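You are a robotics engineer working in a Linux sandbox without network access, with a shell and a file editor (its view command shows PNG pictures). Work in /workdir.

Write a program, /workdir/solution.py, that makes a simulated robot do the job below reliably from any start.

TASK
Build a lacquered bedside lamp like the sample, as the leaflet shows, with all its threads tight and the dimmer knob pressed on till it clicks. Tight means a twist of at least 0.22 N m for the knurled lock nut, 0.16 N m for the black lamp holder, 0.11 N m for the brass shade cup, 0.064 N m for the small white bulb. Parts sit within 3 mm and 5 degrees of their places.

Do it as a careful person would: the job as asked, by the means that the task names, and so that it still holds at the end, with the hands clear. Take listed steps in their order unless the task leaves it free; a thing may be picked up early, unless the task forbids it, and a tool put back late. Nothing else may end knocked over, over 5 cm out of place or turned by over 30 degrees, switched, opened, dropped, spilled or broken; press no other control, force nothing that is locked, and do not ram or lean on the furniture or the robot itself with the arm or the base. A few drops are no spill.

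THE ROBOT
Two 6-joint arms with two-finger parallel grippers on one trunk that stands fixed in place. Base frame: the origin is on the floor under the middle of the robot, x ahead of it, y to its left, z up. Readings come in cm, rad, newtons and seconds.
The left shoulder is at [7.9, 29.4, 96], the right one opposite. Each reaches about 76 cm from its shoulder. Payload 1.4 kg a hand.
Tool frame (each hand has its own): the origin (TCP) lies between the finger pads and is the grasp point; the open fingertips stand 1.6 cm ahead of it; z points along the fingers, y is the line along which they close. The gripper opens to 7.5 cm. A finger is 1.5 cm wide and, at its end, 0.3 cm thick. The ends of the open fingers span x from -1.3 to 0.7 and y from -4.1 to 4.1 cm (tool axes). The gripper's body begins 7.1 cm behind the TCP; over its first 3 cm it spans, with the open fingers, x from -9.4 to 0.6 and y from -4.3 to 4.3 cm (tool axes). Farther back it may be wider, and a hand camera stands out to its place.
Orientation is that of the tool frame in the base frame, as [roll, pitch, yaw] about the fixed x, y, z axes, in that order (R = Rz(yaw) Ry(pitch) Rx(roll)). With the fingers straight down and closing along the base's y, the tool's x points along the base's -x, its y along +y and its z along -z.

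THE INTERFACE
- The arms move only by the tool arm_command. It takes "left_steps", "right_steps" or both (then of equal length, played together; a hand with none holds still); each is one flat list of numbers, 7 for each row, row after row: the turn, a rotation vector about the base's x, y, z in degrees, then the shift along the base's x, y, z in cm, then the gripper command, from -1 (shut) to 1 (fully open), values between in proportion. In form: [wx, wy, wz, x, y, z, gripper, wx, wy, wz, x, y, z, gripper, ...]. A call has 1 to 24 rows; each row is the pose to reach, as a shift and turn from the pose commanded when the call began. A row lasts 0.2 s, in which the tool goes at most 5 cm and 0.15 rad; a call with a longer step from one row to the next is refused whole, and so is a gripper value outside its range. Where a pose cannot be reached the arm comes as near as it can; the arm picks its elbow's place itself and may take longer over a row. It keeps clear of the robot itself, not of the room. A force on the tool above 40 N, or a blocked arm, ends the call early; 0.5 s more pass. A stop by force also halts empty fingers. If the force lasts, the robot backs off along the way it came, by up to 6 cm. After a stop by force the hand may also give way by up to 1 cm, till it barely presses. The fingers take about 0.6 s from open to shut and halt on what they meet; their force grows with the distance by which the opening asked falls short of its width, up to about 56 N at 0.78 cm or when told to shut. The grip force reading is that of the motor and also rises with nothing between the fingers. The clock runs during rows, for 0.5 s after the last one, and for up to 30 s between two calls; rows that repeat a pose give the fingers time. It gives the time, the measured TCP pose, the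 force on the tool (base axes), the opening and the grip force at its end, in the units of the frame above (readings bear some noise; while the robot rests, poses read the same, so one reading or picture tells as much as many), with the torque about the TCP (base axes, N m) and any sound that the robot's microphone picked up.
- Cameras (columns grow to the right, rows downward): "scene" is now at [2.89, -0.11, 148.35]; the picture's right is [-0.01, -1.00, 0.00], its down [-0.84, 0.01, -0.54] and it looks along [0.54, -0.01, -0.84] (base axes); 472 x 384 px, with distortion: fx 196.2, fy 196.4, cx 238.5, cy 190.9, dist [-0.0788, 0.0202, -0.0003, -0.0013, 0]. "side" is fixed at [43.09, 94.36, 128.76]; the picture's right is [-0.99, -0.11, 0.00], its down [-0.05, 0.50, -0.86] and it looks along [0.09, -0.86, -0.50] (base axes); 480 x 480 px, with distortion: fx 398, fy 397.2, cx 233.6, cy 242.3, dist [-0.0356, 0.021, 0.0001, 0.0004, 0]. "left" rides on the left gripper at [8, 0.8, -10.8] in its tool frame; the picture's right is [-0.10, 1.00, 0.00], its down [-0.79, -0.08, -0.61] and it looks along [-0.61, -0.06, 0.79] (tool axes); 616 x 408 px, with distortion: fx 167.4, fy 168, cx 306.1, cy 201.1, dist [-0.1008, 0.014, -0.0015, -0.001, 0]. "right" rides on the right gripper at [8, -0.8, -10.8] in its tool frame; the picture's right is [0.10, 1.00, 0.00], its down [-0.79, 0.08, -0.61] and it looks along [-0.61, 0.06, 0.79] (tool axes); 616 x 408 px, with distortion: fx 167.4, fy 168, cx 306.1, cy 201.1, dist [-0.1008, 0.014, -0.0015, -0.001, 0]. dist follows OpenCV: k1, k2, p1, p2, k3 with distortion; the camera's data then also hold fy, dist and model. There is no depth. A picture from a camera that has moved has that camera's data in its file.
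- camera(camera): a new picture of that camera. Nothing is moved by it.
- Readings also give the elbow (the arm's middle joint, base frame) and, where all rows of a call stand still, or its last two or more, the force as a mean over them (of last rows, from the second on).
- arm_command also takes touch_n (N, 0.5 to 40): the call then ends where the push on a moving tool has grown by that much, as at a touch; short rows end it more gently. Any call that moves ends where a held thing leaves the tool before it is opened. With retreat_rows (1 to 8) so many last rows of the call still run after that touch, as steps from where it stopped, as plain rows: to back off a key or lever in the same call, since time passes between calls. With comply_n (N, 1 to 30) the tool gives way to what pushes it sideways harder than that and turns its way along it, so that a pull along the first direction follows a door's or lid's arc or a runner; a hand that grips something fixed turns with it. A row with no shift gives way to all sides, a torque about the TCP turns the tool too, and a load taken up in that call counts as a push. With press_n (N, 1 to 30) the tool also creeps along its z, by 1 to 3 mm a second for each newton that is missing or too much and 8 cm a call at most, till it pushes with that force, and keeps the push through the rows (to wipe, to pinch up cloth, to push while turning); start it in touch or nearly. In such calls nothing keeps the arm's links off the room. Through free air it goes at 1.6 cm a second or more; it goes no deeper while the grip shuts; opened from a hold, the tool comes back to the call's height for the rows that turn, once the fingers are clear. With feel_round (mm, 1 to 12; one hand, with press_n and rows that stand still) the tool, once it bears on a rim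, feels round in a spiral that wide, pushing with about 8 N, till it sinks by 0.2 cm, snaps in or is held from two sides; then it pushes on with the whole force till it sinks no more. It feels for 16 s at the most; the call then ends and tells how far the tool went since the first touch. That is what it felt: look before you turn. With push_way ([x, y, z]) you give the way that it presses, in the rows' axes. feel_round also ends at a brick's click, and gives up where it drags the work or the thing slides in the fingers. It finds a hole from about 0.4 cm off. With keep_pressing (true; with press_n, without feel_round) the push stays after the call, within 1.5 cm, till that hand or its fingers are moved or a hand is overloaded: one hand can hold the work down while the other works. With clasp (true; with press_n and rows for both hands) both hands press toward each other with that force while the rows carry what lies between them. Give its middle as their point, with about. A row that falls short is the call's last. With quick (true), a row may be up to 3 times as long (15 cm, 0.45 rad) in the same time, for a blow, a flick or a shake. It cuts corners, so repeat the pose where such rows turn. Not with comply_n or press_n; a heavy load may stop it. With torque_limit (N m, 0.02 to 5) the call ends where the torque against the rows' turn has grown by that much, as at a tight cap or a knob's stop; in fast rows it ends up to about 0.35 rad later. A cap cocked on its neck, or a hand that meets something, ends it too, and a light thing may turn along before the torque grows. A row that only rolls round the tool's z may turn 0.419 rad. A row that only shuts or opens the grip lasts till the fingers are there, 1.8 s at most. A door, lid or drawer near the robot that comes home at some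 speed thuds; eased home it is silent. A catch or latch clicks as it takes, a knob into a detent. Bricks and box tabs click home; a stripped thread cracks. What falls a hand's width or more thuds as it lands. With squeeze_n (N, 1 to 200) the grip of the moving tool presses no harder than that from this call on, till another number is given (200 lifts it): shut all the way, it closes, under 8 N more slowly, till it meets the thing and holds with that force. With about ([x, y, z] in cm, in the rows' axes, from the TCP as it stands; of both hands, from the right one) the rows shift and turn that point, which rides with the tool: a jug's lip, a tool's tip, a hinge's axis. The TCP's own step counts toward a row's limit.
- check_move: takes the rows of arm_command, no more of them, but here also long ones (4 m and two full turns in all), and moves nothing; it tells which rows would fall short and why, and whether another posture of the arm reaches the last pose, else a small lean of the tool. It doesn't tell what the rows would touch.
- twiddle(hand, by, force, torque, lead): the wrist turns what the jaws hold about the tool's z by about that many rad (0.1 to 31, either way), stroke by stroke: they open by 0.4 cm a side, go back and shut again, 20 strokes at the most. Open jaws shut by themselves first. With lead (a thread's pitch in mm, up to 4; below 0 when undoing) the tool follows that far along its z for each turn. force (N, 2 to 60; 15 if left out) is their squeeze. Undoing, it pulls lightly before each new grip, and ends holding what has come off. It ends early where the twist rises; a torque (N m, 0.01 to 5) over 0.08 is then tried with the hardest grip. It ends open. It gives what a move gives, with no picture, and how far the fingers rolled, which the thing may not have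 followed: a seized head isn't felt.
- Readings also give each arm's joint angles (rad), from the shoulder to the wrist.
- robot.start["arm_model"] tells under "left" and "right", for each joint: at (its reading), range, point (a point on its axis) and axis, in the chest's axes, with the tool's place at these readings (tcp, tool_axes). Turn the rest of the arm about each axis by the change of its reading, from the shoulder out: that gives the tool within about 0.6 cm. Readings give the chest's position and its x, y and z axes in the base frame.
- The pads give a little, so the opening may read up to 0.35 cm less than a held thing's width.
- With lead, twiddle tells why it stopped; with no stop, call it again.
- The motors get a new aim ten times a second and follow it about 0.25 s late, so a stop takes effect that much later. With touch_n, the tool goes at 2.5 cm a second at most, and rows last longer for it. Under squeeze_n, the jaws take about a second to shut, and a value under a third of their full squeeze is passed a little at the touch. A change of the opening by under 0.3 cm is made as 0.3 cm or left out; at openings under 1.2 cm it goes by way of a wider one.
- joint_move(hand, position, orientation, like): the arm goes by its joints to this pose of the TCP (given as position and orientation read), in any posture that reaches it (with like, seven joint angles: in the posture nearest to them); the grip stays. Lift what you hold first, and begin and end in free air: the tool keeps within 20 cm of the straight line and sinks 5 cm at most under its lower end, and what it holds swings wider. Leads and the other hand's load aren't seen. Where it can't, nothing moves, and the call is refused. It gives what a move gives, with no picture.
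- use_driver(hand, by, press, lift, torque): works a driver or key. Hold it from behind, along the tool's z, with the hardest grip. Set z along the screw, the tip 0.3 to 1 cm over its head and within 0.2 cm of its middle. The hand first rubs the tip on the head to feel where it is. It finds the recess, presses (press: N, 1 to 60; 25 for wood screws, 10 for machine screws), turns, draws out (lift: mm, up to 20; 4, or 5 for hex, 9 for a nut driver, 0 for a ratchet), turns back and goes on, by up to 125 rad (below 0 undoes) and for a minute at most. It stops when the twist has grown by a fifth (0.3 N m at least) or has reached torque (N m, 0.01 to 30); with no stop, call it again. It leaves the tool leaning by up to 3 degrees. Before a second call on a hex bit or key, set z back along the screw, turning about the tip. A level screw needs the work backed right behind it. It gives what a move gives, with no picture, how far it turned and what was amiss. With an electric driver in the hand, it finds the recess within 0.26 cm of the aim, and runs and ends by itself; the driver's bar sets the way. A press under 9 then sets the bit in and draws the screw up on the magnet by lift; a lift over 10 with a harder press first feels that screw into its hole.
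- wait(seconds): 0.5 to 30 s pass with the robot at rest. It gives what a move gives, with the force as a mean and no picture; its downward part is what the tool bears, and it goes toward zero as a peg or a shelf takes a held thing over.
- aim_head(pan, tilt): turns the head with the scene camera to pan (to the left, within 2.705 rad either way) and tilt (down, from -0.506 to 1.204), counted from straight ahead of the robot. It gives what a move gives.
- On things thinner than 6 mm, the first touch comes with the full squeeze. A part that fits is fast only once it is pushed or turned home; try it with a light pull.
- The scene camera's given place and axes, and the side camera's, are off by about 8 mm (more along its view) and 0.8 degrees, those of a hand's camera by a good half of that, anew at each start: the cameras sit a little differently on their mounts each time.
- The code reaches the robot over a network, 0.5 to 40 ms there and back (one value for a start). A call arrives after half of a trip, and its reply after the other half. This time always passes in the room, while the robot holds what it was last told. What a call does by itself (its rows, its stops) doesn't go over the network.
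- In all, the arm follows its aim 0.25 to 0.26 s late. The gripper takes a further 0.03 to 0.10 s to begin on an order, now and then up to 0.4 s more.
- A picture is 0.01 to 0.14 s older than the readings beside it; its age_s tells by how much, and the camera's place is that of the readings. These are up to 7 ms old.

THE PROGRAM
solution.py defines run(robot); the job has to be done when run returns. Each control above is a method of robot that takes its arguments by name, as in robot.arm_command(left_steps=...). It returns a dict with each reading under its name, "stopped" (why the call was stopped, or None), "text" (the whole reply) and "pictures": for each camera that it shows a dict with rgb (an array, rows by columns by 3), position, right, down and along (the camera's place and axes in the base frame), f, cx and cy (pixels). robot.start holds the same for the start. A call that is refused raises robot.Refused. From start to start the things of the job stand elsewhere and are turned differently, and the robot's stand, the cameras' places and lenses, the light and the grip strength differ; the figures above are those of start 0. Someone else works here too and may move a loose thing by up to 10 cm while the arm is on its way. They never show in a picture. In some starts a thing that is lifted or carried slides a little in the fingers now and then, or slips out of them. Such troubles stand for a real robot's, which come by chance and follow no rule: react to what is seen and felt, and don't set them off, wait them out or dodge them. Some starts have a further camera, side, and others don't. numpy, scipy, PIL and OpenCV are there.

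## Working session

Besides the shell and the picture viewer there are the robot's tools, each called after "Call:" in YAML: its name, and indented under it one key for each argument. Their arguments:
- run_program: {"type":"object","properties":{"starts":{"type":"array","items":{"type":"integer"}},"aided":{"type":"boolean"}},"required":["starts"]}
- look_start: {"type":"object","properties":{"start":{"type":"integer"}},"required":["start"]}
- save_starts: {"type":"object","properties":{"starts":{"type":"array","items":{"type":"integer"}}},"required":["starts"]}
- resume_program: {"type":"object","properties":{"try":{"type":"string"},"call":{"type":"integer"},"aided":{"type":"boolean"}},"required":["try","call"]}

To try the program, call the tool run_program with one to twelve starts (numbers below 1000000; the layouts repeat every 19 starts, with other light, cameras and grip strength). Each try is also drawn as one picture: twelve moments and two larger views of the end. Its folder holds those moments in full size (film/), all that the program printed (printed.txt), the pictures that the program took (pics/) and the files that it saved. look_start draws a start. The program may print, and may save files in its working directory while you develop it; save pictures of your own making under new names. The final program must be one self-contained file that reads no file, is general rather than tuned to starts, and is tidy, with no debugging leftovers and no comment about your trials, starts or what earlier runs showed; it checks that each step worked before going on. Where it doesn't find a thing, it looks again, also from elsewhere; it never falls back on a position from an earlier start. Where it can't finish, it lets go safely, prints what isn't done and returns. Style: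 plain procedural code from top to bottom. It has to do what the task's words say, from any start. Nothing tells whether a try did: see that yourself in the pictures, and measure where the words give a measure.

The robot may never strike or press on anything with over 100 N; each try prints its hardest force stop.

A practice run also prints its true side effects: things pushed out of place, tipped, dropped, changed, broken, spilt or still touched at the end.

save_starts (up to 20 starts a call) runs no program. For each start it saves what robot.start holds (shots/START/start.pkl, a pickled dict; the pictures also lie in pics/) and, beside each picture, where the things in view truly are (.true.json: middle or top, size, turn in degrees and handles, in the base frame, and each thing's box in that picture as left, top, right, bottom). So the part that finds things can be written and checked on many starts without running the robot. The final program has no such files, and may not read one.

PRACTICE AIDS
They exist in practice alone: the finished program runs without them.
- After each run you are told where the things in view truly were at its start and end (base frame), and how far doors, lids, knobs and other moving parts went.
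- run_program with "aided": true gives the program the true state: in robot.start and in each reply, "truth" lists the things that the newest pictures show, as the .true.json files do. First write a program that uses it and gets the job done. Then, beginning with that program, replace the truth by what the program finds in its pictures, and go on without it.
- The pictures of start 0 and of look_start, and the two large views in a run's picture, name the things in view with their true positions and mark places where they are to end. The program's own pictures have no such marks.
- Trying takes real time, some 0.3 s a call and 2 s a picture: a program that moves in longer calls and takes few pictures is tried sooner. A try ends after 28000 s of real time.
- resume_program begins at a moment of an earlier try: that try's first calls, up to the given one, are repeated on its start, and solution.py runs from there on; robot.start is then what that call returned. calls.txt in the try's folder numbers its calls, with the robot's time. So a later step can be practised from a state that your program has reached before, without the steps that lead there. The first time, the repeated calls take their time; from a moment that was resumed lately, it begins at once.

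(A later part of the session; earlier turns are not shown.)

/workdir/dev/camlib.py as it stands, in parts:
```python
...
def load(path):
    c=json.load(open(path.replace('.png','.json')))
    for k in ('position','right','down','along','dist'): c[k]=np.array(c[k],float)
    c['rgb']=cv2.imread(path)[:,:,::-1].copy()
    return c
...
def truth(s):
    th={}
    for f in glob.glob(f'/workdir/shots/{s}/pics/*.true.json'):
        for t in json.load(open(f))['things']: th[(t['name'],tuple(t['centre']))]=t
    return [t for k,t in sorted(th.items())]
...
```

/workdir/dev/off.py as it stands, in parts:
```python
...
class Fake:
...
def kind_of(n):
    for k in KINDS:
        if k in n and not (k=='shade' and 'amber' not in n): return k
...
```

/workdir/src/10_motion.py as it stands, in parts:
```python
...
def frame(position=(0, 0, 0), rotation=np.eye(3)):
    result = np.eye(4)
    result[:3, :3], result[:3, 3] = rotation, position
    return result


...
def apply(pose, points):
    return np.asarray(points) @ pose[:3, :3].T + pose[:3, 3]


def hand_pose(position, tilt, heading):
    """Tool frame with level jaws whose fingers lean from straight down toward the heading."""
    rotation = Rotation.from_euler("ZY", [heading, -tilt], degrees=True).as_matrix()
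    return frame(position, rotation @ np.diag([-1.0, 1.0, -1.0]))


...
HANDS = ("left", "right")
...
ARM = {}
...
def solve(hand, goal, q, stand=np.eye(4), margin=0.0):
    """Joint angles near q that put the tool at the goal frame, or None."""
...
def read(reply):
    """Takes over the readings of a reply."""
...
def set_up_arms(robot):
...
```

```bash
cd /workdir && cat src/20_belief.py && cat dev/dbg.py && cat dev/off.py && cat dev/t_survey.py
```

```text
# ---------------------------------------------------------------- what is known of the robot and the things

def value(name):
    return BELIEF["mean"][BELIEF["names"] == name]


def drop_unknown(name):
    keep = BELIEF["names"] != name
    BELIEF.update(names=BELIEF["names"][keep], mean=BELIEF["mean"][keep], cov=BELIEF["cov"][np.ix_(keep, keep)])


def add_unknown(name, sigma, mean=0.0):
    """Adds six numbers that the pictures are to tell, or starts them afresh."""
    drop_unknown(name)
    cov = np.pad(BELIEF["cov"], (0, 6))
    cov[-6:, -6:] = np.diag((np.asarray(sigma, float) + 1e-4) ** 2)
    BELIEF.update(names=np.r_[BELIEF["names"], [name] * 6], mean=np.r_[BELIEF["mean"], np.zeros(6) + mean], cov=cov)


def reset_belief():
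    BELIEF.update(names=np.array([], str), mean=np.zeros(0), cov=np.zeros((0, 0)))
    add_unknown("scene mount", [0.8, 0.8, 1.2, 0.015, 0.015, 0.015])
    for hand in HANDS:
        add_unknown(hand + " offset", [0.02, 0.02, 0.02, 0.04, 0.04, 0.04])
        add_unknown(hand + " play", [0.001] * 6, [-0.002, -0.0005, 0, -0.001, -0.0015, -0.001])
        add_unknown(hand + " sag", [0, 0.001, 0.001, 0.004, 0.004, 0.004], [0, 0.001, 0.001, 0.004, 0.005, 0.005])
        add_unknown(hand + " stand", [0.8, 0.8, 1.0, 0.012, 0.012, 0.005])
        add_unknown(hand + " mount", [0.5, 0.5, 0.5, 0.01, 0.01, 0.01])


def nudged(pose, name):
    """The pose, shifted and turned about its own origin by the unknown of that name."""
    six = value(name)
    return frame(pose[:3, 3] + six[:3], turn(six[3:]) @ pose[:3, :3])


def twists(name, point, axes=np.eye(3)):
    """How space moves for a small change of each unknown, if the named one shifts and turns it at the point."""
    result = np.zeros((6, len(BELIEF["mean"])))
    result[:, BELIEF["names"] == name] = np.block([[axes, np.cross(point, axes.T).T], [0 * axes, axes]])
    return result


def stand_of(hand):
    shoulder = frame(apply(ARM[hand]["chest"], ARM[hand]["point"][0]))
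    return nudged(shoulder, hand + " stand") @ np.linalg.inv(shoulder)


def error_terms(hand, q, way):
    """The weights with which the unknowns of an arm add to its joint readings."""
    tool, axes, points = chain(hand, q)
    load = np.zeros(6)
    for mass, place, joints in ((1.4, points[1:3].mean(0), 2), (1.0, points[2:4].mean(0), 3),
                                (0.9, points[4], 4), (0.8, apply(tool, [0, 0, -9]), 6)):
        load[:joints] -= 0.098 * mass * (np.cross(place - points, UP) * axes).sum(1)[:joints]
    terms = {hand + " offset": np.ones(6), hand + " play": way, hand + " sag": load}
    return terms


def joint_error(terms):
    return sum(value(name) * weight for name, weight in terms.items())


def posture(hand):
    """All that tells where an arm is now."""
    arm = ARM[hand]
    return dict(motor=arm["motor"], width=arm["width"], terms=error_terms(hand, arm["motor"], arm["way"]))


def true_tool(hand, state):
    """The true tool frame in that posture, and how the unknowns move it."""
    tool, axes, points = chain(hand, state["motor"] + joint_error(state["terms"]), stand_of(hand))
    motion = twists(hand + " stand", points[0])
    for name, weight in state["terms"].items():
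        motion[:, BELIEF["names"] == name] = np.c_[np.cross(points, axes), axes].T * weight
    return tool, motion


# ---------------------------------------------------------------- the parts

TABLE = 74.0
# Colour and outline of each kind of thing: convex pieces, each as (radius, height) pairs about the thing's axis.
KINDS = {
    "cone": ("red", [[(2.93, 0), (2.88, 0.7), (2.33, 1.24), (1.39, 1.79)]]),
    "disc": ("yellow", [[(2.39, 0), (2.41, 0.8)]]),
    "spacer": ("yellow", [[(1.29, 0), (1.28, 0.72)]]),
    "vase": ("black", [[(1.64, 0), (2.76, 0.67), (2.76, 1.77), (1.36, 3.16)]]),
    "neck": ("green", [[(1.85, 0), (1.86, 0.72), (1.57, 1.07), (0.99, 1.37)]]),
    "nut": ("yellow", [[(1.5, 0), (1.5, 0.8)]]),
    "holder": ("black", [[(1.55, 0), (1.6, 1.15)], [(1.2, 1.15), (1.16, 3.3)]]),
    "cup": ("yellow", [[(2.84, 0), (2.82, 1.32)]]),
    "bulb": ("white", [[(0.7, 1.5), (1.2, 2.5), (1.33, 3.4), (1.3, 4.4), (1.0, 5.2), (0.5, 5.6)], [(0.65, 0), (0.65, 1.5)]]),
    "shade": ("yellow", [[(2.51, 0), (2.56, 7.7)]]),
    "knob": ("yellow", [[(1.03, 0), (0.98, 1.05)]]),
    "crown": ("black", [[(2.2, 0), (2.77, 0.3), (2.85, 1.42), (2.35, 1.71), (1.42, 2.08)]]),
    "base": ("red", [[(6.68, 0), (6.76, 1.67), (6.09, 2.28), (4.5, 2.51)], [(0.5, 2.6), (0.5, 19.3)]]),
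    "sample": ("red", [[(6.68, 0), (6.76, 1.67), (6.09, 2.28), (4.5, 2.51)], [(2.9, 2.6), (2.9, 31.0)]]),
}
KINDS.update({colour + " bead": (colour, [[(1.29, 0), (1.82, 0.21), (2.06, 0.82), (2.04, 1.17), (1.81, 1.45), (1.01, 1.77)]])
              for colour in ("red", "green", "blue")})
STACK = ["cone", "disc", "green bead", "spacer", "vase", "spacer", "red bead", "disc", "blue bead", "neck"]
ALL_KINDS = STACK + ["nut", "holder", "cup", "bulb", "shade", "knob", "crown", "base", "sample"]
THINGS = []
CIRCLE = np.array([[np.cos(a), np.sin(a), 0] for a in np.linspace(0, 2 * np.pi, 48, endpoint=False)])
# One finger with the jaws shut, and the gripper's body, wrist and camera, as corners in the tool frame.
FINGER = np.array([[0.7, 0, 1.6], [0.7, 0.3, 1.6], [-0.5, 0, 1.6], [-0.5, 0.3, 1.6],
                   [0.7, 0, -5], [0.7, 2.4, -5], [-5.5, 0, -4], [-5.5, 2.4, -4]])


def clouds(kind):
    return [np.vstack([CIRCLE * radius + UP * height for radius, height in piece]) for piece in KINDS[kind][1]]


def fingers(width):
    return [(FINGER + [0, width / 2, 0]) * [1, side, 1] for side in (1, -1)]


def lying_bulb(middle, heading):
    """The frame of the bulb as it lies on the table with the middle of its glass there and its cap toward the heading."""
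    return frame([*middle[:2], TABLE + 1.3], turn(heading * UP) @ turn([0, -np.pi / 2, 0])) @ frame([0, 0, -3.6])


def put(thing, pose, sigma, hand=None):
    """Starts the estimate of a thing's pose afresh: in the room, or in the tool frame of the hand that holds it."""
    thing.update(anchor=pose, hand=hand)
    add_unknown(thing["name"], sigma)


def pose_of(thing):
    return nudged(thing["anchor"], thing["name"])

import pickle, time
np.set_printoptions(precision=3, suppress=True, linewidth=220)
LOG = []
def wrap(robot):
    class W:
        start = robot.start
        Refused = robot.Refused
        calls = 0
        def __getattr__(self, name):
            def f(**kw):
                r = getattr(robot, name)(**kw)
                W.calls += 1
                LOG.append((name, kw, r))
                extra = [l for l in r['text'].split('\n') if l and not l.startswith(('left_', 'right_', 'chest', 'head', 't:', 'taken', 'left joints', 'right joints'))]
                if extra: print('   >>', W.calls, name, extra)
                return r
            return f
    return W()
def dump():
    pickle.dump(dict(start=STATE['robot'].start, log=LOG), open('log.pkl', 'wb'))
"""offline harness: loads src/*.py, replays pictures of a logged run"""
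import sys, glob, pickle, json, time
sys.path.insert(0,'/workdir/dev')
for f in sorted(glob.glob('/workdir/src/*.py')): exec(compile(open(f).read(),f,'exec'),globals())
from camlib import truth
from PIL import Image
np.set_printoptions(precision=3,suppress=True,linewidth=220)
class Fake:
    pass
def survey_pictures(s):
    L=pickle.load(open(glob.glob(f'/workdir/runs/00[89]_start{s}')[0]+'/log.pkl','rb'))
    r=Fake(); r.start=L['start']; ARM.clear(); THINGS.clear(); STATE.clear(); STATE['calibrated']=False
    set_up_arms(r); reset_belief(); pics=[]
    for name,kw,rep in L['log']:
        if name=='camera': pics.append(develop(rep['pictures'][kw['camera']],kw['camera']))
        else: read(rep)
    return pics
def tile(ims,cols,out='/workdir/v/m.png'):
    h=max(i.shape[0] for i in ims);w=max(i.shape[1] for i in ims)
    W=np.zeros((h*((len(ims)+cols-1)//cols),w*cols,3),np.uint8)
    for k,i in enumerate(ims): W[k//cols*h:k//cols*h+i.shape[0],k%cols*w:k%cols*w+i.shape[1]]=i
    Image.fromarray(W).save(out)
COL=dict(red=(255,0,0),yellow=(255,255,0),green=(0,255,0),blue=(0,0,255),black=(255,0,255),white=(0,255,255))
def kind_of(n):
    for k in KINDS:
        if k in n and not (k=='shade' and 'amber' not in n): return k
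def check(s):
    P=[];Q=[];bad=[]
    for T in truth(s):
        k=kind_of(T['name']);c=np.array(T['centre'][:2])
        cand=[apply(pose_of(t),[0,0,2.8*(k=='bulb')])[:2] for t in placed_things() if t['kind']==k]
        d=[np.linalg.norm(p-c) for p in cand]
        if not d or min(d)>3: bad.append(k);continue
        P.append(cand[np.argmin(d)]);Q.append(c)
    P=np.array(P);Q=np.array(Q);A=np.c_[np.tile(np.eye(2),(len(P),1)),((P-P.mean(0))[:,::-1]*[-1,1]).ravel(),(P-P.mean(0)).ravel()]
    x=np.linalg.lstsq(A,(Q-P).ravel(),rcond=None)[0];e=(Q-P).ravel()-A@x
    return bad+[t['kind'] for t in THINGS if t['anchor'] is None],x,np.abs(e).max().round(2),e.std().round(3)
def draw(p,scale=1):
    im=cv2.resize((p['colours']*190).clip(0,255).astype(np.uint8),None,fx=scale,fy=scale,interpolation=cv2.INTER_CUBIC)
    ls=[l for t in placed_things() for l in outlines(p,t['kind'],room_pose(p,t)[0])]
    if p['camera'] in HANDS: ls+=[outline(p,apply(p['tools'][p['camera']][0],f)) for f in fingers(p[p['camera']]['width'])]
    for l in ls:
        if l:
            for u in l[1]: cv2.circle(im,tuple(((u+.5)*scale-.5).round().astype(int).tolist()),int(scale>2),(0,255,255),-1)
    return im[::-1,::-1] if p['camera'] in HANDS else im
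exec(open('/workdir/dev/off.py').read())
for s in map(int,sys.argv[1:]):
    t=time.time();pics=survey_pictures(s);survey_pictures_fit(pics)
    print('start',s,round(time.time()-t),*check(s),'bulb',round(float(STATE['bulb score']),2))
    m=[]
    for site in STATE['sites']:
        sc=sorted([(round(float(v[0]),2),k) for k,v in site.items() if k in KINDS],reverse=True)
        used=any(np.linalg.norm(pose_of(t)[:2,3]-site['place'][:2])<1 for t in placed_things())
        if (used and (sc[0][0]<.45 or len(sc)>1 and sc[1][0]>.7*sc[0][0])) or (not used and sc[0][0]>.2): m.append(('' if used else 'X')+str(sc[:2]))
    print('    ',*m)
    for p in pics: p.pop('known',None)
    pickle.dump((pics,THINGS,BELIEF,ARM),open(f'/tmp/sv{s}.pkl','wb'))
```

```bash
cd /workdir && cat src/30_vision.py
```

```text
# ---------------------------------------------------------------- pictures

GRID = np.stack(np.meshgrid(np.arange(15, 85, 0.25), np.arange(-65, 70, 0.25), [TABLE], indexing="ij"), -1)[:, :, 0]
HUES = {"red": (335, 378), "yellow": (18, 70), "green": (95, 185), "blue": (195, 270)}


def camera_frame(data):
    return frame(data["position"], Rotation.from_matrix(np.array([data["right"], data["down"], data["along"]]).T).as_matrix())


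def place_camera(picture):
    """Sets the picture's camera frame and tool frames from the present belief."""
    name = picture["camera"]
    picture["tools"] = {hand: true_tool(hand, picture[hand]) for hand in HANDS}
    carrier, motion = picture["tools"].get(name, (np.eye(4), 0))
    picture["pose"] = carrier @ nudged(picture["mount"], name + " mount")
    picture["motion"] = motion + twists(name + " mount", picture["pose"][:3, 3], carrier[:3, :3])


def project(picture, points):
    """Pixel places of points; far outside the picture for those beside or behind the camera."""
    local = (points - picture["pose"][:3, 3]) @ picture["pose"][:3, :3]
    ahead = local[..., 2] > 0.25 * np.linalg.norm(local, axis=-1)
    x, y = (np.where(ahead, local[..., k] / np.maximum(local[..., 2], 1e-6), 4.0) for k in (0, 1))
    k1, k2, p1, p2, k3 = picture["dist"]
    r2 = x * x + y * y
    gain = 1 + r2 * (k1 + r2 * (k2 + r2 * k3))
    return np.stack([picture["f"] * (x * gain + 2 * p1 * x * y + p2 * (r2 + 2 * x * x)) + picture["cx"],
                     picture["fy"] * (y * gain + 2 * p2 * x * y + p1 * (r2 + 2 * y * y)) + picture["cy"]], -1)


def sample(image, pixels):
    pixels = np.atleast_3d(pixels.T).T.astype(np.float32) if pixels.ndim == 2 else pixels.astype(np.float32)
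    return cv2.remap(image, pixels[..., 0], pixels[..., 1], cv2.INTER_LINEAR)


def free_view(picture):
    """Mask of the pixels that the robot itself does not cover."""
    mask = np.zeros(picture["rgb"].shape[:2], np.uint8)
    mask[3:-3, 3:-3] = 1
    for hand in HANDS:
        state, own = picture[hand], hand == picture["camera"]
        tool = picture["tools"][hand][0]
        pieces = [apply(tool, piece) for piece in fingers(state["width"]) + BODY[:2 if own else 3]]
        if not own:
            pieces += links(chain(hand, state["motor"])[2])
        for piece in pieces:
            pixels = project(picture, piece)
            pixels = pixels[np.abs(pixels).max(1) < 1500]
            if len(pixels):
                hull = cv2.convexHull(pixels.round().astype(np.int32))
                cv2.fillConvexPoly(mask, hull, 0)
                cv2.polylines(mask, [hull], True, 0, 5 if own and STATE["calibrated"] else 17)
    return mask


def box(low, high):
    return np.array([[x, y, z] for x in (low[0], high[0]) for y in (low[1], high[1]) for z in (low[2], high[2])], float)


BODY = [box((-9.4, -4.6, -10.1), (0.8, 4.6, -5.0)), box((-7.6, -3.2, -19), (-1.2, 3.2, -10)), box((7.6, -2, -13.3), (10.2, 2, -10.7))]


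def links(points):
    """The upper arm, the forearm and the wrist as convex pieces."""
    joint = box((-3.6,) * 3, (3.6,) * 3)
    return [np.vstack([points[k] + joint, points[k + 1] + joint]) for k in range(1, 5)]


def develop(data, camera):
    """Makes a picture ready for use, with its colours as shares of the table's colour."""
    picture = dict(data, camera=camera, mount=camera_frame(data), **{hand: posture(hand) for hand in HANDS})
    if camera in HANDS:
        STATE["shots"] = STATE.get("shots", 0) + 1
        picture["wobble"] = f"{camera} wobble {STATE['shots']}"
        add_unknown(picture["wobble"], [0.001, 0.0007, 0.0007, 0.0012, 0.0015, 0.0012])
        picture[camera]["terms"][picture["wobble"]] = np.ones(6)
        picture["mount"] = np.linalg.inv(chain(camera, ARM[camera]["motor"])[0]) @ picture["mount"]
    place_camera(picture)
    picture["free"] = free_view(picture)
    colours = picture["rgb"].astype(np.float32)
    pixels = project(picture, GRID[70:200:4, 90:450:4])
    seen = sample(colours, pixels)[sample(picture["free"], pixels) > 0]
    if len(seen) > 100:
        ARM.get(camera, STATE)["white"] = np.median(seen[seen.min(1) >= np.percentile(seen.min(1), 30)], axis=0) + 1
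    picture["colours"] = colours / ARM.get(camera, STATE)["white"]
    return picture


def colour_masks(colours):
    """Which of the colours, given as shares of the table's, are those of the parts and of the bare table."""
    hue, strength, light = cv2.split(cv2.cvtColor(colours, cv2.COLOR_RGB2HSV))
    coloured = (strength > 0.3) & (strength * light > 0.07)
    masks = {name: coloured & ((hue - low) % 360 < high - low) for name, (low, high) in HUES.items()}
    masks["black"] = (light < 0.45) & (strength * light < 0.12)
    masks["table"] = (light > 0.6) & (strength < 0.16)
    return masks


def top_view(pictures, height):
    """The table as seen from above at that height over it: the pictures' median, past the robot and the known things."""
    grid, layers = GRID + height * UP, []
    for picture in pictures:
        free = picture["free"].copy()
        for _, pixels, _ in known_outlines(picture):
            cv2.fillConvexPoly(free, pixels.round().astype(np.int32), 0)
        pixels, sight = project(picture, grid), picture["pose"][:3, 3] - grid
        valid = (sample(free, pixels) > 0) & (sight[..., 2] > 0.42 * np.linalg.norm(sight, axis=-1))
        colours = sample(picture["colours"], pixels)
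        bare = cv2.erode((colour_masks(colours)["table"] & valid).astype(np.float32), np.ones((5, 5)))[..., None]
        colours *= (cv2.blur(bare, (41, 41))[..., None] + 0.001) / (cv2.blur(colours * bare, (41, 41)) + 0.001)
        layers.append(np.where(valid[..., None], colours, np.inf))
    layers = np.sort(layers, axis=0)
    count = np.isfinite(layers).sum(0, keepdims=True)
    median = sum(np.take_along_axis(layers, np.maximum(count - k, 0) // 2, 0)[0] for k in (0, 1)) / 2
    return np.where(count[0] > 0, median, 1).astype(np.float32), count[0, ..., 0] > 0


def find_spots(pictures, height=0.9):
    """Patches of one colour that stand free on the table: their colour, middle and radius."""
    colours, valid = top_view(pictures, height)
    masks = colour_masks(colours)
    masks["white"] = masks["table"] & (cv2.GaussianBlur(colours.min(2), (0, 0), 1.0) > 1.06)
    masks["any"] = ~masks["table"]
    spots = []
    for colour in ("red", "yellow", "green", "blue", "black", "white", "any"):
        mask = cv2.morphologyEx(masks[colour].astype(np.uint8), cv2.MORPH_CLOSE, np.ones((3, 3)))
        for contour in cv2.findContours(mask, cv2.RETR_LIST, cv2.CHAIN_APPROX_SIMPLE)[0]:
            hull = cv2.convexHull(contour)
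            moments = cv2.moments(hull)
            radius = 0.25 * np.sqrt(moments["m00"] / np.pi)
            if not 0.6 < radius < 9 or cv2.arcLength(hull, True) * 0.25 > 9.5 * radius or cv2.contourArea(contour, True) > 0:
                continue
            middle = np.array([moments["m10"], moments["m01"]]) / moments["m00"]
            rays = hull[:, 0] - middle
            ring = middle + rays * (1 + 4 / np.linalg.norm(rays, axis=1, keepdims=True))
            if sample(masks["table"].astype(np.uint8), ring).mean() > 0.5:
                spots.append(dict(colour=colour, radius=radius, whole=sample(valid.astype(np.uint8), ring).mean() > 0.85,
                                  point=GRID[0, 0] + [0.25 * middle[1], 0.25 * middle[0], height]))
    return spots


# ---------------------------------------------------------------- fitting the belief to the pictures

def improve(prior, jacobian, residual):
    """One Gauss-Newton step of the belief, from a prior given as mean and inverse covariance."""
    mean, information = prior
    BELIEF["cov"] = np.linalg.inv(information + jacobian.T @ jacobian)
    BELIEF["mean"] = BELIEF["mean"] + BELIEF["cov"] @ (information @ (mean - BELIEF["mean"]) - jacobian.T @ residual)


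def align(pictures):
    """Brings the hand cameras' pictures into rough agreement with the first picture by their patches of colour."""
    prior = BELIEF["mean"].copy(), np.linalg.inv(BELIEF["cov"])
    spots = [[spot for spot in find_spots([picture]) if spot["whole"] and spot["colour"] not in ("white", "any")]
             for picture in pictures]
    sights = [np.array([np.linalg.solve(picture["pose"], np.r_[spot["point"], 1])[:3] for spot in found]).reshape(-1, 3)
              for picture, found in zip(pictures, spots)]
    for scale in (4, 3, 2, 1.5, 1, 0.7, 0.5, 0.5):
        seen = []
        for picture, sight in zip(pictures, sights):
            place_camera(picture)
            rays = sight @ picture["pose"][:3, :3].T
            rays /= rays[:, 2:]
            points = picture["pose"][:3, 3] + rays * (TABLE + 0.9 - picture["pose"][2, 3])
            shifts = picture["motion"][:3] - np.cross(points[:, None], picture["motion"][3:].T).transpose(0, 2, 1)
            seen.append((points[:, :2], (shifts - rays[..., None] * shifts[:, 2:])[:, :2]))
        rows, residuals = [], []
        for found, (points, shifts) in zip(spots[1:], seen[1:]):
            for spot, point, shift in zip(found, points, shifts):
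                alike = np.array([other["colour"] == spot["colour"] and 0.6 < spot["radius"] / other["radius"] < 1.7
                                  for other in spots[0]])
                gaps = np.linalg.norm(point - seen[0][0], axis=1) + 100 * ~alike
                k = gaps.argmin()
                weight = 2 / (1 + (gaps[k] / scale) ** 2)
                rows.append(weight * (shift - seen[0][1][k]))
                residuals.append(weight * (point - seen[0][0][k]))
        improve(prior, np.vstack(rows), np.concatenate(residuals))
    for picture in pictures:
        place_camera(picture)


def outline(picture, cloud):
    """Points along the outline of a convex piece, with their pixel places and outward normals; None if out of view."""
    pixels = project(picture, cloud)
    if np.abs(pixels).max() > 1500:
        return None
    corners = cv2.convexHull(pixels.astype(np.float32), returnPoints=False)[:, 0]
    corners = np.r_[corners, corners[0]]
    sides = np.diff(pixels[corners], axis=0)
    run = np.r_[0, np.cumsum(np.linalg.norm(sides, axis=1))]
    stops = (np.arange(36) + 0.5) / 36 * run[-1]
    side = np.searchsorted(run, stops) - 1
    share = ((stops - run[side]) / np.diff(run)[side])[:, None]
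    points = cloud[corners[side]] * (1 - share) + cloud[corners[side + 1]] * share
    normals = sides[side][:, ::-1] * [1, -1] / np.diff(run)[side, None]
    return points, project(picture, points), normals


def find_edges(picture, pixels, normals, reach):
    """How far along each normal the nearest strong edge lies, and its contrast."""
    steps = np.arange(-reach - 1.5, reach + 1.51, 0.25)
    places = (pixels[:, None] + normals[:, None] * steps[:, None]).astype(np.float32)
    colours = cv2.remap(picture["colours"], places[..., 0], places[..., 1], cv2.INTER_CUBIC)
    contrast, outside, steps = np.linalg.norm(colours[:, 6:] - colours[:, :-6], axis=2), colours[:, 6:], steps[3:-3]
    greyness = np.clip(1.6 - 2.5 * np.ptp(outside, axis=2) / (outside.max(2) + 0.05), 0.15, 1)
    best = (contrast * greyness * np.exp(-0.5 * (steps / reach) ** 2))[:, 3:-3].argmax(1) + 3
    row = np.arange(len(pixels))
    for _ in range(3):
        best = np.clip(best - 1 + contrast[row[:, None], best[:, None] + [-1, 0, 1]].argmax(1), 2, len(steps) - 3)
    before, peak, after = (contrast[row, best + k] for k in (-2, 0, 2))
    return steps[best] + np.clip(0.25 * (before - after) / np.minimum(before - 2 * peak + after, -1e-6), -0.5, 0.5), peak


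def covered(pixels, lines, margin):
    """Which pixel places lie inside any of the outlines, or within the margin of one."""
    inside = np.zeros(len(pixels), bool)
    for _, places, normals in lines:
        inside |= (pixels @ normals.T - (places * normals).sum(1)).max(1) < margin
    return inside


def measure(picture, line, usable, reach):
    """Compares an outline with the picture: the gaps in pixels, their contrast, and how a twist of the thing moves them."""
    points, pixels, normals = (part[usable] for part in line)
    gaps, contrast = find_edges(picture, pixels, normals, reach)
    slopes = ((project(picture, points[:, None] + 0.01 * np.eye(3)) - pixels[:, None]) * normals[:, None]).sum(2) / 0.01
    return -gaps, contrast, np.c_[slopes, np.cross(points, slopes)]


def outlines(picture, kind, pose):
    return [outline(picture, apply(pose, cloud)) for cloud in clouds(kind)]


def compare(picture, kind, lines, others, reach):
    """Measures what can be seen of a thing's outline past the robot and the other things."""
    results = []
    for line in lines if kind in ("holder", "bulb") else lines[:1]:
        if line is not None:
            usable = sample(picture["free"], line[1])[0] > 0
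            usable &= ~covered(line[1], others, 2.0) & ~covered(line[1], [o for o in lines if o and o is not line], 1.0)
            if usable.sum() > 5:
                results.append(measure(picture, line, usable, reach))
    return [np.concatenate(part) for part in zip(*results)]


def trust(gaps, contrast, reach):
    return np.clip(contrast / 0.2 - 0.2, 0, 1) / (1 + (gaps / (0.3 * reach)) ** 2)


def room_pose(picture, thing):
    """A thing's frame in the room when the picture was taken, and how the unknowns move it."""
    carrier, motion = picture["tools"].get(thing["hand"], (np.eye(4), 0))
    pose = carrier @ pose_of(thing)
    return pose, motion + twists(thing["name"], pose[:3, 3], carrier[:3, :3])


def placed_things():
    return [thing for thing in THINGS if thing["anchor"] is not None]


def adjust(pictures, reaches=(3, 2, 1.5), prior=None):
    """Fits the belief to the outlines of the things in the pictures."""
    prior = prior or (BELIEF["mean"].copy(), np.linalg.inv(BELIEF["cov"]))
    things = placed_things()
    for reach in reaches:
        rows, residuals = [np.zeros((0, len(prior[0])))], [np.zeros(0)]
        for picture in pictures:
            place_camera(picture)
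            poses = [room_pose(picture, thing) for thing in things]
            lines = [outlines(picture, thing["kind"], pose) for thing, (pose, _) in zip(things, poses)]
            picture["match"] = {}
            for thing, (_, motion), own in zip(things, poses, lines):
                others = [line for group in lines if group is not own for line in group if line]
                result = compare(picture, thing["kind"], own, others, reach)
                if not result or thing["kind"] == "bulb":
                    continue
                gaps, contrast, slopes = result
                weights = trust(gaps, contrast, reach)
                picture["match"][thing["name"]] = weights.mean(), len(gaps)
                picture.setdefault("gaps", {})[thing["name"]] = gaps, contrast  #D
                if weights.mean() > 0.3 * (reach < 2.5):
                    block = np.c_[slopes @ (motion - picture["motion"]), gaps]
                    block -= 0.6 * weights @ block / (weights.sum() + 1)
                    block *= np.sqrt(weights)[:, None] / (0.3 if thing["kind"] == "base" else 0.7)
                    rows.append(block[:, :-1])
                    residuals.append(block[:, -1])
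        improve(prior, np.vstack(rows), np.concatenate(residuals))
    for picture in pictures:
        place_camera(picture)


def colour_share(pictures, colour, points):
    """The share of these points that show the colour, wherever the pictures show them. Glare counts half."""
    shares = []
    for picture in pictures:
        pixels = project(picture, points)
        colours = sample(picture["colours"], pixels)
        masks = colour_masks(colours)
        share = np.maximum(masks.get(colour, masks["table"]), 0.5 * (colours.min(2) > 1))
        shares += list(share[sample(picture["free"], pixels) > 0])
    return np.mean(shares) if shares else 0.0


def try_kind(pictures, kind, point):
    """Fits a kind of thing to the pictures near a point; gives how well it fits, and its frame."""
    pose = frame([*point[:2], TABLE])
    for reach in (5, 3, 2, 1.5):
        results = [compare(picture, kind, outlines(picture, kind, pose), picture["known"], reach) for picture in pictures]
        if not any(results):
            return 0.0, pose
        gaps, contrast, slopes = (np.concatenate(part) for part in zip(*filter(None, results)))
        weights, slopes = trust(gaps, contrast, reach), slopes[:, :2]
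        if weights.mean() < 0.12:
            return 0.0, pose
        pose[:2, 3] -= np.linalg.solve(slopes.T @ (slopes * weights[:, None]) + np.eye(2), slopes.T @ (weights * gaps))
    cloud = clouds(kind)[0]
    inner = apply(pose, cloud.mean(0) + 0.75 * (cloud - cloud.mean(0))[::5])
    score = weights.sum() / (len(weights) + 15) * min(1, 0.2 + 1.5 * colour_share(pictures, KINDS[kind][0], inner))
    if kind in ("base", "sample"):
        shaded = colour_share(pictures, "yellow", apply(pose, np.linspace(21 * UP, 27 * UP, 10))) > 0.35
        score *= shaded == (kind == "sample")
    return score, pose


def find_bulb(pictures, near=None):
    """The frame of the lying bulb, or None. It is bluer than the table and its shadow, and its cap is darker than its glass."""
    colours, valid = top_view(pictures, 1.3)
    light = colours.mean(2).clip(0.5, 1.3)
    blue = ((colours[..., 2] - colours[..., :2].mean(2)) / light).clip(-0.02, 0.07)
    odd = (np.ptp(colours, axis=2) > 0.2).astype(np.float32) + 0.3 * ~valid
    if near is not None:
        odd += np.linalg.norm(GRID[..., :2] - near[:2], axis=2) > 7
    offsets, best = np.moveaxis(np.mgrid[-20:21, -20:21] * 0.25, 0, -1), (0.0, None)
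    for heading in np.radians(np.arange(0, 360, 4)):
        along, across = offsets @ [np.cos(heading), np.sin(heading)], offsets @ [-np.sin(heading), np.cos(heading)]
        size = np.hypot(along / 2.0, across / 1.25)
        glass, cap = np.clip(5 - 5 * size, 0, 1), np.clip(2.8 - 4 * np.maximum(abs(along - 2.85), abs(across)), 0, 1)
        ring = ((size > 1.15) & (size < 1.9) | (np.hypot(along - 2.85, across) < 1.8)) & (np.hypot(along - 2.7, across) > 1.1) & (size > 1.15)
        glass, cap, ring = (part / part.sum() for part in (glass, cap, ring))
        score = sum(np.tanh(cv2.filter2D(image, -1, kernel) / scale) for image, kernel, scale in (
            (blue, glass - ring, 0.06), (blue, cap - ring, 0.08), (light, glass - ring, 0.4), (light, glass - cap, 0.5)))
        score -= 2 * cv2.filter2D(odd, -1, glass + ring)
        cell = np.unravel_index(score.argmax(), score.shape)
        if score[cell] > best[0]:
            weights = np.exp(30 * (score - score[cell]))
            best = score[cell], lying_bulb((GRID * weights[..., None]).sum((0, 1)) / weights.sum(), heading)
    STATE["bulb score"] = best[0]  #D
    return best[1] if best[0] > 0.9 else None


def radius_of(kind):
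    return max(radius for piece in KINDS[kind][1] for radius, _ in piece)


def known_outlines(picture):
    return [line for thing in placed_things() for line in outlines(picture, thing["kind"], room_pose(picture, thing)[0]) if line]


def search(pictures, wanted):
    """Looks in the pictures for the wanted upright things, and places those that it finds."""
    kinds, fits, sites = sorted({thing["kind"] for thing in wanted}), [], []
    spots = find_spots(pictures)
    for picture in pictures:
        picture["known"] = known_outlines(picture)
    for kind in kinds:
        for spot in find_spots(pictures, 3.9) if kind == "shade" else spots:
            views = [p for p in pictures if p["pose"][2, 3] - TABLE > 0.35 * np.linalg.norm(p["pose"][:3, 3] - spot["point"])]
            glaring = spot["colour"] == "white" and kind in ("disc", "spacer", "nut", "cup")
            if (spot["colour"] in (KINDS[kind][0], "any") or glaring) and 0.5 < spot["radius"] / radius_of(kind) < 2:
                fits.append((*try_kind(views, kind, spot["point"]), kind))
    for score, pose, kind in sorted(fits, key=lambda fit: -fit[0]):
        gaps = [np.linalg.norm(site["place"] - pose[:3, 3]) for site in sites]
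        near = [(gap, site) for gap, site in zip(gaps, sites) if gap < site["radius"] + 0.7 * radius_of(kind)]
        if not near:
            sites.append({"place": pose[:3, 3], "radius": radius_of(kind), kind: (score, pose)})
        elif near[0][0] < 1.5:
            near[0][1].setdefault(kind, (score, pose))
    STATE["sites"] = sites if len(wanted) > 10 else STATE["sites"]  #D
    scores = np.array([[site.get(thing["kind"], [0])[0] for site in sites] for thing in wanted]).reshape(len(wanted), -1)
    for row, column in zip(*linear_sum_assignment(scores, maximize=True)):
        if scores[row, column] > 0.25:
            put(wanted[row], sites[column][wanted[row]["kind"]][1], [0.5, 0.5, 0, 0, 0, 0])


def missing_things():
    return [thing for thing in THINGS if thing["anchor"] is None and thing["kind"] != "bulb"]


def survey_pictures_fit(pictures):
    THINGS[:] = [dict(name=f"{kind} {k}", kind=kind, anchor=None, hand=None) for k, kind in enumerate(ALL_KINDS)]
    start = dict(BELIEF)
    align(pictures)
    for _ in range(2):
        for thing in THINGS:
            thing["anchor"] = None
            drop_unknown(thing["name"])
        for _ in range(2):
            if missing_things():
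                search(pictures, missing_things())
        size = len(start["mean"])
        mean, cov = BELIEF["mean"].copy(), BELIEF["cov"].copy()
        mean[:size], cov[:size, :size] = start["mean"], start["cov"]
        adjust(pictures, (4, 3, 2, 1.5), (mean, np.linalg.inv(cov)))
    pose = find_bulb(pictures)
    if pose is not None:
        put([t for t in THINGS if t["kind"] == "bulb"][0], pose, [0] * 6)
```

```bash
cd /workdir && tail -n +118 solution.py; ls runs; ls runs/009_start1; cat runs/009_start1/calls.txt | head -40; cat shots/0/pics/*scene*.true.json | head -c 2500
```

```text
            pose = chain(hand, q)[0]
            steps += [*np.degrees(turn_of(pose[:3, :3] @ origin[:3, :3].T)), *(pose[:3, 3] - origin[:3, 3]), arm["grip"]]
        reply = STATE["robot"].arm_command(**{hand + "_steps": [float(value) for value in steps]}, **options)
        read(reply)
        arm["command"] = q
        if reply["stopped"]:
            return False
    return True

import pickle, time
np.set_printoptions(precision=3, suppress=True, linewidth=220)
LOG = []
def wrap(robot):
    class W:
        start = robot.start
        Refused = robot.Refused
        calls = 0
        def __getattr__(self, name):
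            def f(**kw):
                r = getattr(robot, name)(**kw)
                W.calls += 1
                LOG.append((name, kw, r))
                extra = [l for l in r['text'].split('\n') if l and not l.startswith(('left_', 'right_', 'chest', 'head', 't:', 'taken', 'left joints', 'right joints'))]
                if extra: print('   >>', W.calls, name, extra)
                return r
            return f
    return W()
def dump():
    pickle.dump(dict(start=STATE['robot'].start, log=LOG), open('log.pkl', 'wb'))

def follow(hand, path, share=1.0, rest=2):
    arm = ARM[hand]
    last, command, commands = arm['motor'], arm['command'], []
    for q in path:
        step = q - last
        moving = np.abs(step) > 0.0008
        command = np.where(moving, q + share*np.where(step > 0, arm['friction'][0], -arm['friction'][1]), command)
        last = np.where(moving, q, last)
        commands.append(command)
    return send(hand, commands + commands[-1:]*rest)
def sweep(hand, a, b, pace=1.0):
    A, B = chain(hand,a)[0], chain(hand,b)[0]
    n = int(max(np.linalg.norm(A[:3,3]-B[:3,3])/2.8, np.abs(b-a).max()/0.08, np.linalg.norm(turn_of(A[:3,:3]@B[:3,:3].T))/0.08)/pace)+3
    s = (1-np.cos(np.arange(1,n+1)*np.pi/n))/2
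    return a + s[:,None]*(b-a)
def goto(hand,x,y,z,tilt,head,g):
    s=1 if hand=='left' else -1; arm=ARM[hand]; arm['grip']=g
    q=solve(hand,hand_pose([x,y*s,z],tilt,head*s),arm['motor'],margin=.06)
    if q is None: print('unreachable',x,y,z,tilt,head); return
    follow(hand,sweep(hand,arm['motor'],q))
def run(robot):
    robot = wrap(robot)
    set_up_arms(robot)
    for hand in HANDS: goto(hand,22,42,99,10,-15,1.0)
    robot.camera(camera='scene')
    for hand in HANDS:
        for p in ((36,40,97,5,5,1.),(46,36,97,20,-15,0.),(46,20,98,40,15,1.),(42,9,97,20,-10,-.6),(33,14,97,0,-45,1.),(46,28,99,45,-40,1.),(22,42,99,10,-15,1.)):
            goto(hand,*p); robot.camera(camera=hand)
    dump()
002_start0
003_start0
004_start0
005_start0
006_start0
007_start1
008_start0
009_start1
009_start10
009_start11
009_start12
009_start2
009_start3
009_start4
009_start5
009_start6
009_start7
009_start8
009_start9
calls.txt
film
film.png
log.pkl
pics
printed.txt
solution.py
1 4.8 s arm_command
2 7.1 s arm_command
3 7.2 s camera
4 10.1 s arm_command
5 10.1 s camera
6 12.7 s arm_command
7 12.7 s camera
8 16.5 s arm_command
9 16.5 s camera
10 19.3 s arm_command
11 19.3 s camera
12 22.5 s arm_command
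13 22.5 s camera
14 26.1 s arm_command
15 26.1 s camera
16 29.4 s arm_command
17 29.5 s camera
18 32.4 s arm_command
19 32.5 s camera
20 35.0 s arm_command
21 35.0 s camera
22 38.8 s arm_command
23 38.8 s camera
24 41.6 s arm_command
25 41.6 s camera
26 44.8 s arm_command
27 44.8 s camera
28 48.4 s arm_command
29 48.4 s camera
30 51.8 s arm_command
31 51.8 s camera
{"time_s": 0.0, "things": [{"name": "red cone", "centre": [37.6, 9.6, 74.9], "size": [5.8, 5.5, 1.8], "yaw": 43.0, "tilt": 0, "foot_top_z": [74.0, 75.8], "box": [207, 210, 221, 223]}, {"name": "yellow disc", "centre": [44.5, 44.5, 74.4], "size": [4.9, 4.7, 0.9], "yaw": -46.0, "tilt": 0, "foot_top_z": [74.0, 74.9], "box": [131, 197, 142, 207]}, {"name": "green bead", "centre": [68.5, 36.2, 74.9], "size": [4.2, 4.0, 1.8], "yaw": -47.0, "tilt": 0, "foot_top_z": [74.0, 75.8]}, {"name": "brass spacer", "centre": [56.9, 34.2, 74.4], "size": [2.6, 2.5, 0.8], "yaw": 66.0, "tilt": 0, "foot_top_z": [74.0, 74.8]}, {"name": "black vase", "centre": [54.0, 25.7, 75.6], "size": [5.6, 5.3, 3.2], "yaw": -28.0, "tilt": 0, "foot_top_z": [74.0, 77.2], "box": [175, 178, 187, 189]}, {"name": "brass spacer", "centre": [52.7, 41.0, 74.4], "size": [2.6, 2.5, 0.8], "yaw": 56.0, "tilt": 0, "foot_top_z": [74.0, 74.8]}, {"name": "red bead", "centre": [44.0, 21.2, 74.9], "size": [4.2, 4.0, 1.8], "yaw": -10.0, "tilt": 0, "foot_top_z": [74.0, 75.8], "box": [183, 198, 194, 208]}, {"name": "yellow disc", "centre": [40.2, 31.5, 74.4], "size": [4.9, 4.7, 0.9], "yaw": -21.0, "tilt": 0, "foot_top_z": [74.0, 74.9], "box": [157, 206, 169, 216]}, {"name": "blue bead", "centre": [66.5, 44.6, 74.9], "size": [4.2, 4.0, 1.8], "yaw": -105.0, "tilt": 0, "foot_top_z": [74.0, 75.8], "box": [144, 160, 152, 167]}, {"name": "green neck", "centre": [68.5, 10.5,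 74.7], "size": [3.8, 3.6, 1.4], "yaw": 16.0, "tilt": 0, "foot_top_z": [74.0, 75.4], "box": [212, 157, 220, 164]}, {"name": "amber lamp shade", "centre": [55.9, -27.6, 77.9], "size": [5.2, 4.9, 7.8], "yaw": -107.0, "tilt": 0, "foot_top_z": [74.0, 81.8], "box": [289, 166, 305, 186]}, {"name": "black shade crown", "centre": [59.2, -13.8, 75.0], "size": [5.8, 5.5, 2.1], "yaw": 63.0, "tilt": 0, "foot_top_z": [74.0, 76.1], "box": [260, 169, 272, 180]}, {"name": "knurled lock nut", "centre": [43.4, -3.7, 74.4], "size": [3.0, 2.9, 0.9], "yaw": 81.0, "tilt": 0, "foot_top_z": [74.0, 74.9], "box": [242, 201, 249, 208]}, {"name": "black lamp holder", "centre": [52.7, -37.5, 75.7], "size": [3.2, 3.0, 3.4], "yaw": 28.0, "tilt": 0, "foot_top_z": [74.0, 77.4], "box": [313, 180, 322, 190]}, {"name": "brass shade cup", "centre": [67.4, -3.2, 74.7], "size": [5.9, 5.6, 1.4], "yaw": -7.0, "tilt": 0, "foot_top_z": [74.0, 75.4], "box": [238, 157, 250, 167]}, {"name": "small white bulb", "centre": [44.3, -37.1, 75.3], "size": [2.7, 2.7, 5.6], "yaw": -118.0, "tilt": 88, "foot
```

View /workdir/start0/pics/000_side.png

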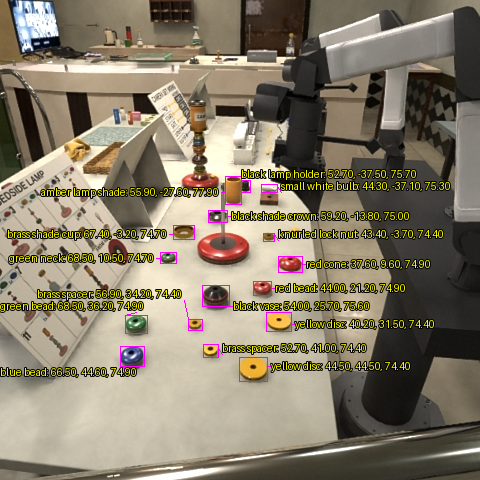

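```bash
cd /workdir && time python3 dev/t_survey.py 0 4 10; ls v
```

```text
start 0 26 [] [ 0.028  0.55   0.009 -0.   ] 0.25 0.07 bulb 2.32
     X[(0.22, 'spacer'), (0.2, 'nut')] X[(0.22, 'cup'), (0.15, 'disc')]
start 4 26 [] [ 0.648 -0.38  -0.003  0.   ] 0.36 0.094 bulb 2.63
     [(0.67, 'vase'), (0.49, 'crown')] [(0.63, 'crown'), (0.46, 'vase')] X[(0.32, 'spacer'), (0.26, 'nut')] X[(0.27, 'knob'), (0.2, 'nut')] X[(0.26, 'spacer'), (0.24, 'nut')] X[(0.21, 'spacer'), (0.21, 'knob')] X[(0.21, 'cup'), (0.2, 'disc')]
start 10 24 [] [ 1.239 -0.425 -0.008 -0.003] 0.26 0.071 bulb 2.36
     [(0.66, 'vase'), (0.47, 'crown')] X[(0.28, 'knob'), (0.2, 'spacer')] X[(0.24, 'knob'), (0.23, 'spacer')] X[(0.21, 'spacer'), (0.17, 'nut')]
all0.png
all12.png
all16.png
all4.png
all8.png
left.png
m.png
right.png
scene.png
side.png
real	1m17.552s
user	1m20.294s
sys	0m1.073s
```

```bash
cd /workdir && cat dev/camlib.py && cat > /tmp/reach.py <<'E'
exec(open('/workdir/dev/off.py').read())
for s in range(19):
    r=Fake(); r.start=pickle.load(open(f'/workdir/shots/{s}/start.pkl','rb')); ARM.clear(); set_up_arms(r)
    if s==0:
        for k in ('at','axis','point','range'): print(k,ARM['left'][k])
    out=[]
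    for T in truth(s):
        c=np.array(T['centre']); best=(99,)
        for hand in HANDS:
            sh=apply(ARM[hand]['chest'],ARM[hand]['point'][0]); d=c[:2]-sh[:2]; hd=np.degrees(np.arctan2(d[1],d[0]))
            q0=ARM[hand]['motor'].copy(); q0[0]=np.radians(hd); q0[1:4]=[1.0,1.2,.5]; q0[5]=0
            for tilt in range(20,80,2):
                P=hand_pose([c[0],c[1],74.15],tilt,hd)@frame([-.5,0,-1.5])
                q=solve(hand,P,q0,margin=.04)
                if q is not None: best=min(best,(tilt,hand[0],round(np.linalg.norm(d),1),round(q[2],2)));break
        if best[0]>38: out.append((kind_of(T['name']),*map(str,best)))
    print(s,out)
E
python3 /tmp/reach.py
```

```text
import numpy as np, cv2, json, pickle
def load(path):
    c=json.load(open(path.replace('.png','.json')))
    for k in ('position','right','down','along','dist'): c[k]=np.array(c[k],float)
    c['rgb']=cv2.imread(path)[:,:,::-1].copy()
    return c
def project(c,P):
    P=np.atleast_2d(P)-c['position']
    z=P@c['along']; x=P@c['right']/z; y=P@c['down']/z
    k1,k2,p1,p2,k3=c['dist']; r2=x*x+y*y; g=1+k1*r2+k2*r2*r2+k3*r2**3
    xd=x*g+2*p1*x*y+p2*(r2+2*x*x); yd=y*g+p1*(r2+2*y*y)+2*p2*x*y
    return np.c_[c['f']*xd+c['cx'],c['fy']*yd+c['cy']]
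def ray(c,uv):
    uv=np.atleast_2d(np.array(uv,float))
    K=np.array([[c['f'],0,c['cx']],[0,c['fy'],c['cy']],[0,0,1]])
    n=cv2.undistortPointsIter(uv.reshape(-1,1,2),K,c['dist'],None,None,(3,50,1e-9)).reshape(-1,2)
    d=n[:,:1]*c['right']+n[:,1:]*c['down']+c['along']
    return d/np.linalg.norm(d,axis=1,keepdims=True)
def onz(c,uv,z):
    d=ray(c,uv); t=(z-c['position'][2])/d[:,2]
    return c['position']+d*t[:,None]
def tri(cs,uvs):
    A=np.zeros((3,3));b=np.zeros(3)
    for c,uv in zip(cs,uvs):
        d=ray(c,uv)[0];M=np.eye(3)-np.outer(d,d);A+=M;b+=M@c['position']
    return np.linalg.solve(A,b)
import glob
from scipy.spatial.transform import Rotation as Rot
from scipy.optimize import least_squares
np.set_printoptions(precision=3,suppress=True,linewidth=200)
def truth(s):
    th={}
    for f in glob.glob(f'/workdir/shots/{s}/pics/*.true.json'):
        for t in json.load(open(f))['things']: th[(t['name'],tuple(t['centre']))]=t
    return [t for k,t in sorted(th.items())]
def moved(c,x):
    Q=Rot.from_rotvec(x[3:6]).as_matrix(); d=dict(c)
    d['position']=c['position']+x[:3]
    for k in ('right','down','along'): d[k]=Q@c[k]
    return d
def virt(c,P,half=4.0,n=300):
    d=P-c['position'];D=np.linalg.norm(d);d=d/D
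    r=np.cross(d,[0,0,1]);r/=np.linalg.norm(r);u=np.cross(d,r)
    g=np.linspace(-half,half,n);X,Y=np.meshgrid(g,g)
    uv=project(c,(P+X[...,None]*r+Y[...,None]*u).reshape(-1,3)).reshape(n,n,2).astype(np.float32)
    return cv2.remap(c['rgb'],uv[...,0],uv[...,1],cv2.INTER_CUBIC)
def logpics(run):
    L=pickle.load(open(f'/workdir/runs/{run}/log.pkl','rb'));out=[]
    for tag,d in L:
        for n,p in d['pics'].items():
            if tag=='start' or tag.startswith('cam'):
                p=dict(p);p['name']=n;p['r']=last if 't' not in d else d;p['tag']=tag;out.append(p)
        if 't' in d: last=d
    return out
at [0.316 0.281 1.565 1.289 1.58  0.309]
axis [[ 0.     0.    -1.   ]
 [ 0.311  0.95   0.   ]
 [ 0.311  0.95   0.   ]
 [ 0.311  0.95   0.   ]
 [ 0.95  -0.311  0.007]
 [-0.009 -0.007  1.   ]]
point [[ 6.   30.   -4.09]
 [ 7.9  29.38  0.  ]
 [14.85 27.1  25.37]
 [38.8  19.26 24.49]
 [42.61 18.01 17.12]
 [38.89 19.27 13.56]]
range [[-2.583  3.019]
 [-1.536  2.059]
 [ 0.035  3.054]
 [-1.536  1.536]
 [ 0.035  3.107]
 [-2.059  2.059]]
0 [('cup', '42', 'r', '67.0', '0.35'), ('neck', '40', 'l', '65.5', '0.59')]
1 [('vase', '54', 'r', '71.3', '0.32')]
2 []
3 []
4 [('neck', '48', 'l', '69.0', '0.46')]
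5 [('holder', '46', 'r', '68.0', '0.53'), ('nut', '48', 'r', '68.8', '0.51')]
6 []
7 []
8 []
9 []
10 []
11 []
12 []
13 []
14 []
15 [('shade', '42', 'l', '66.6', '0.5')]
16 []
17 []
18 []
```

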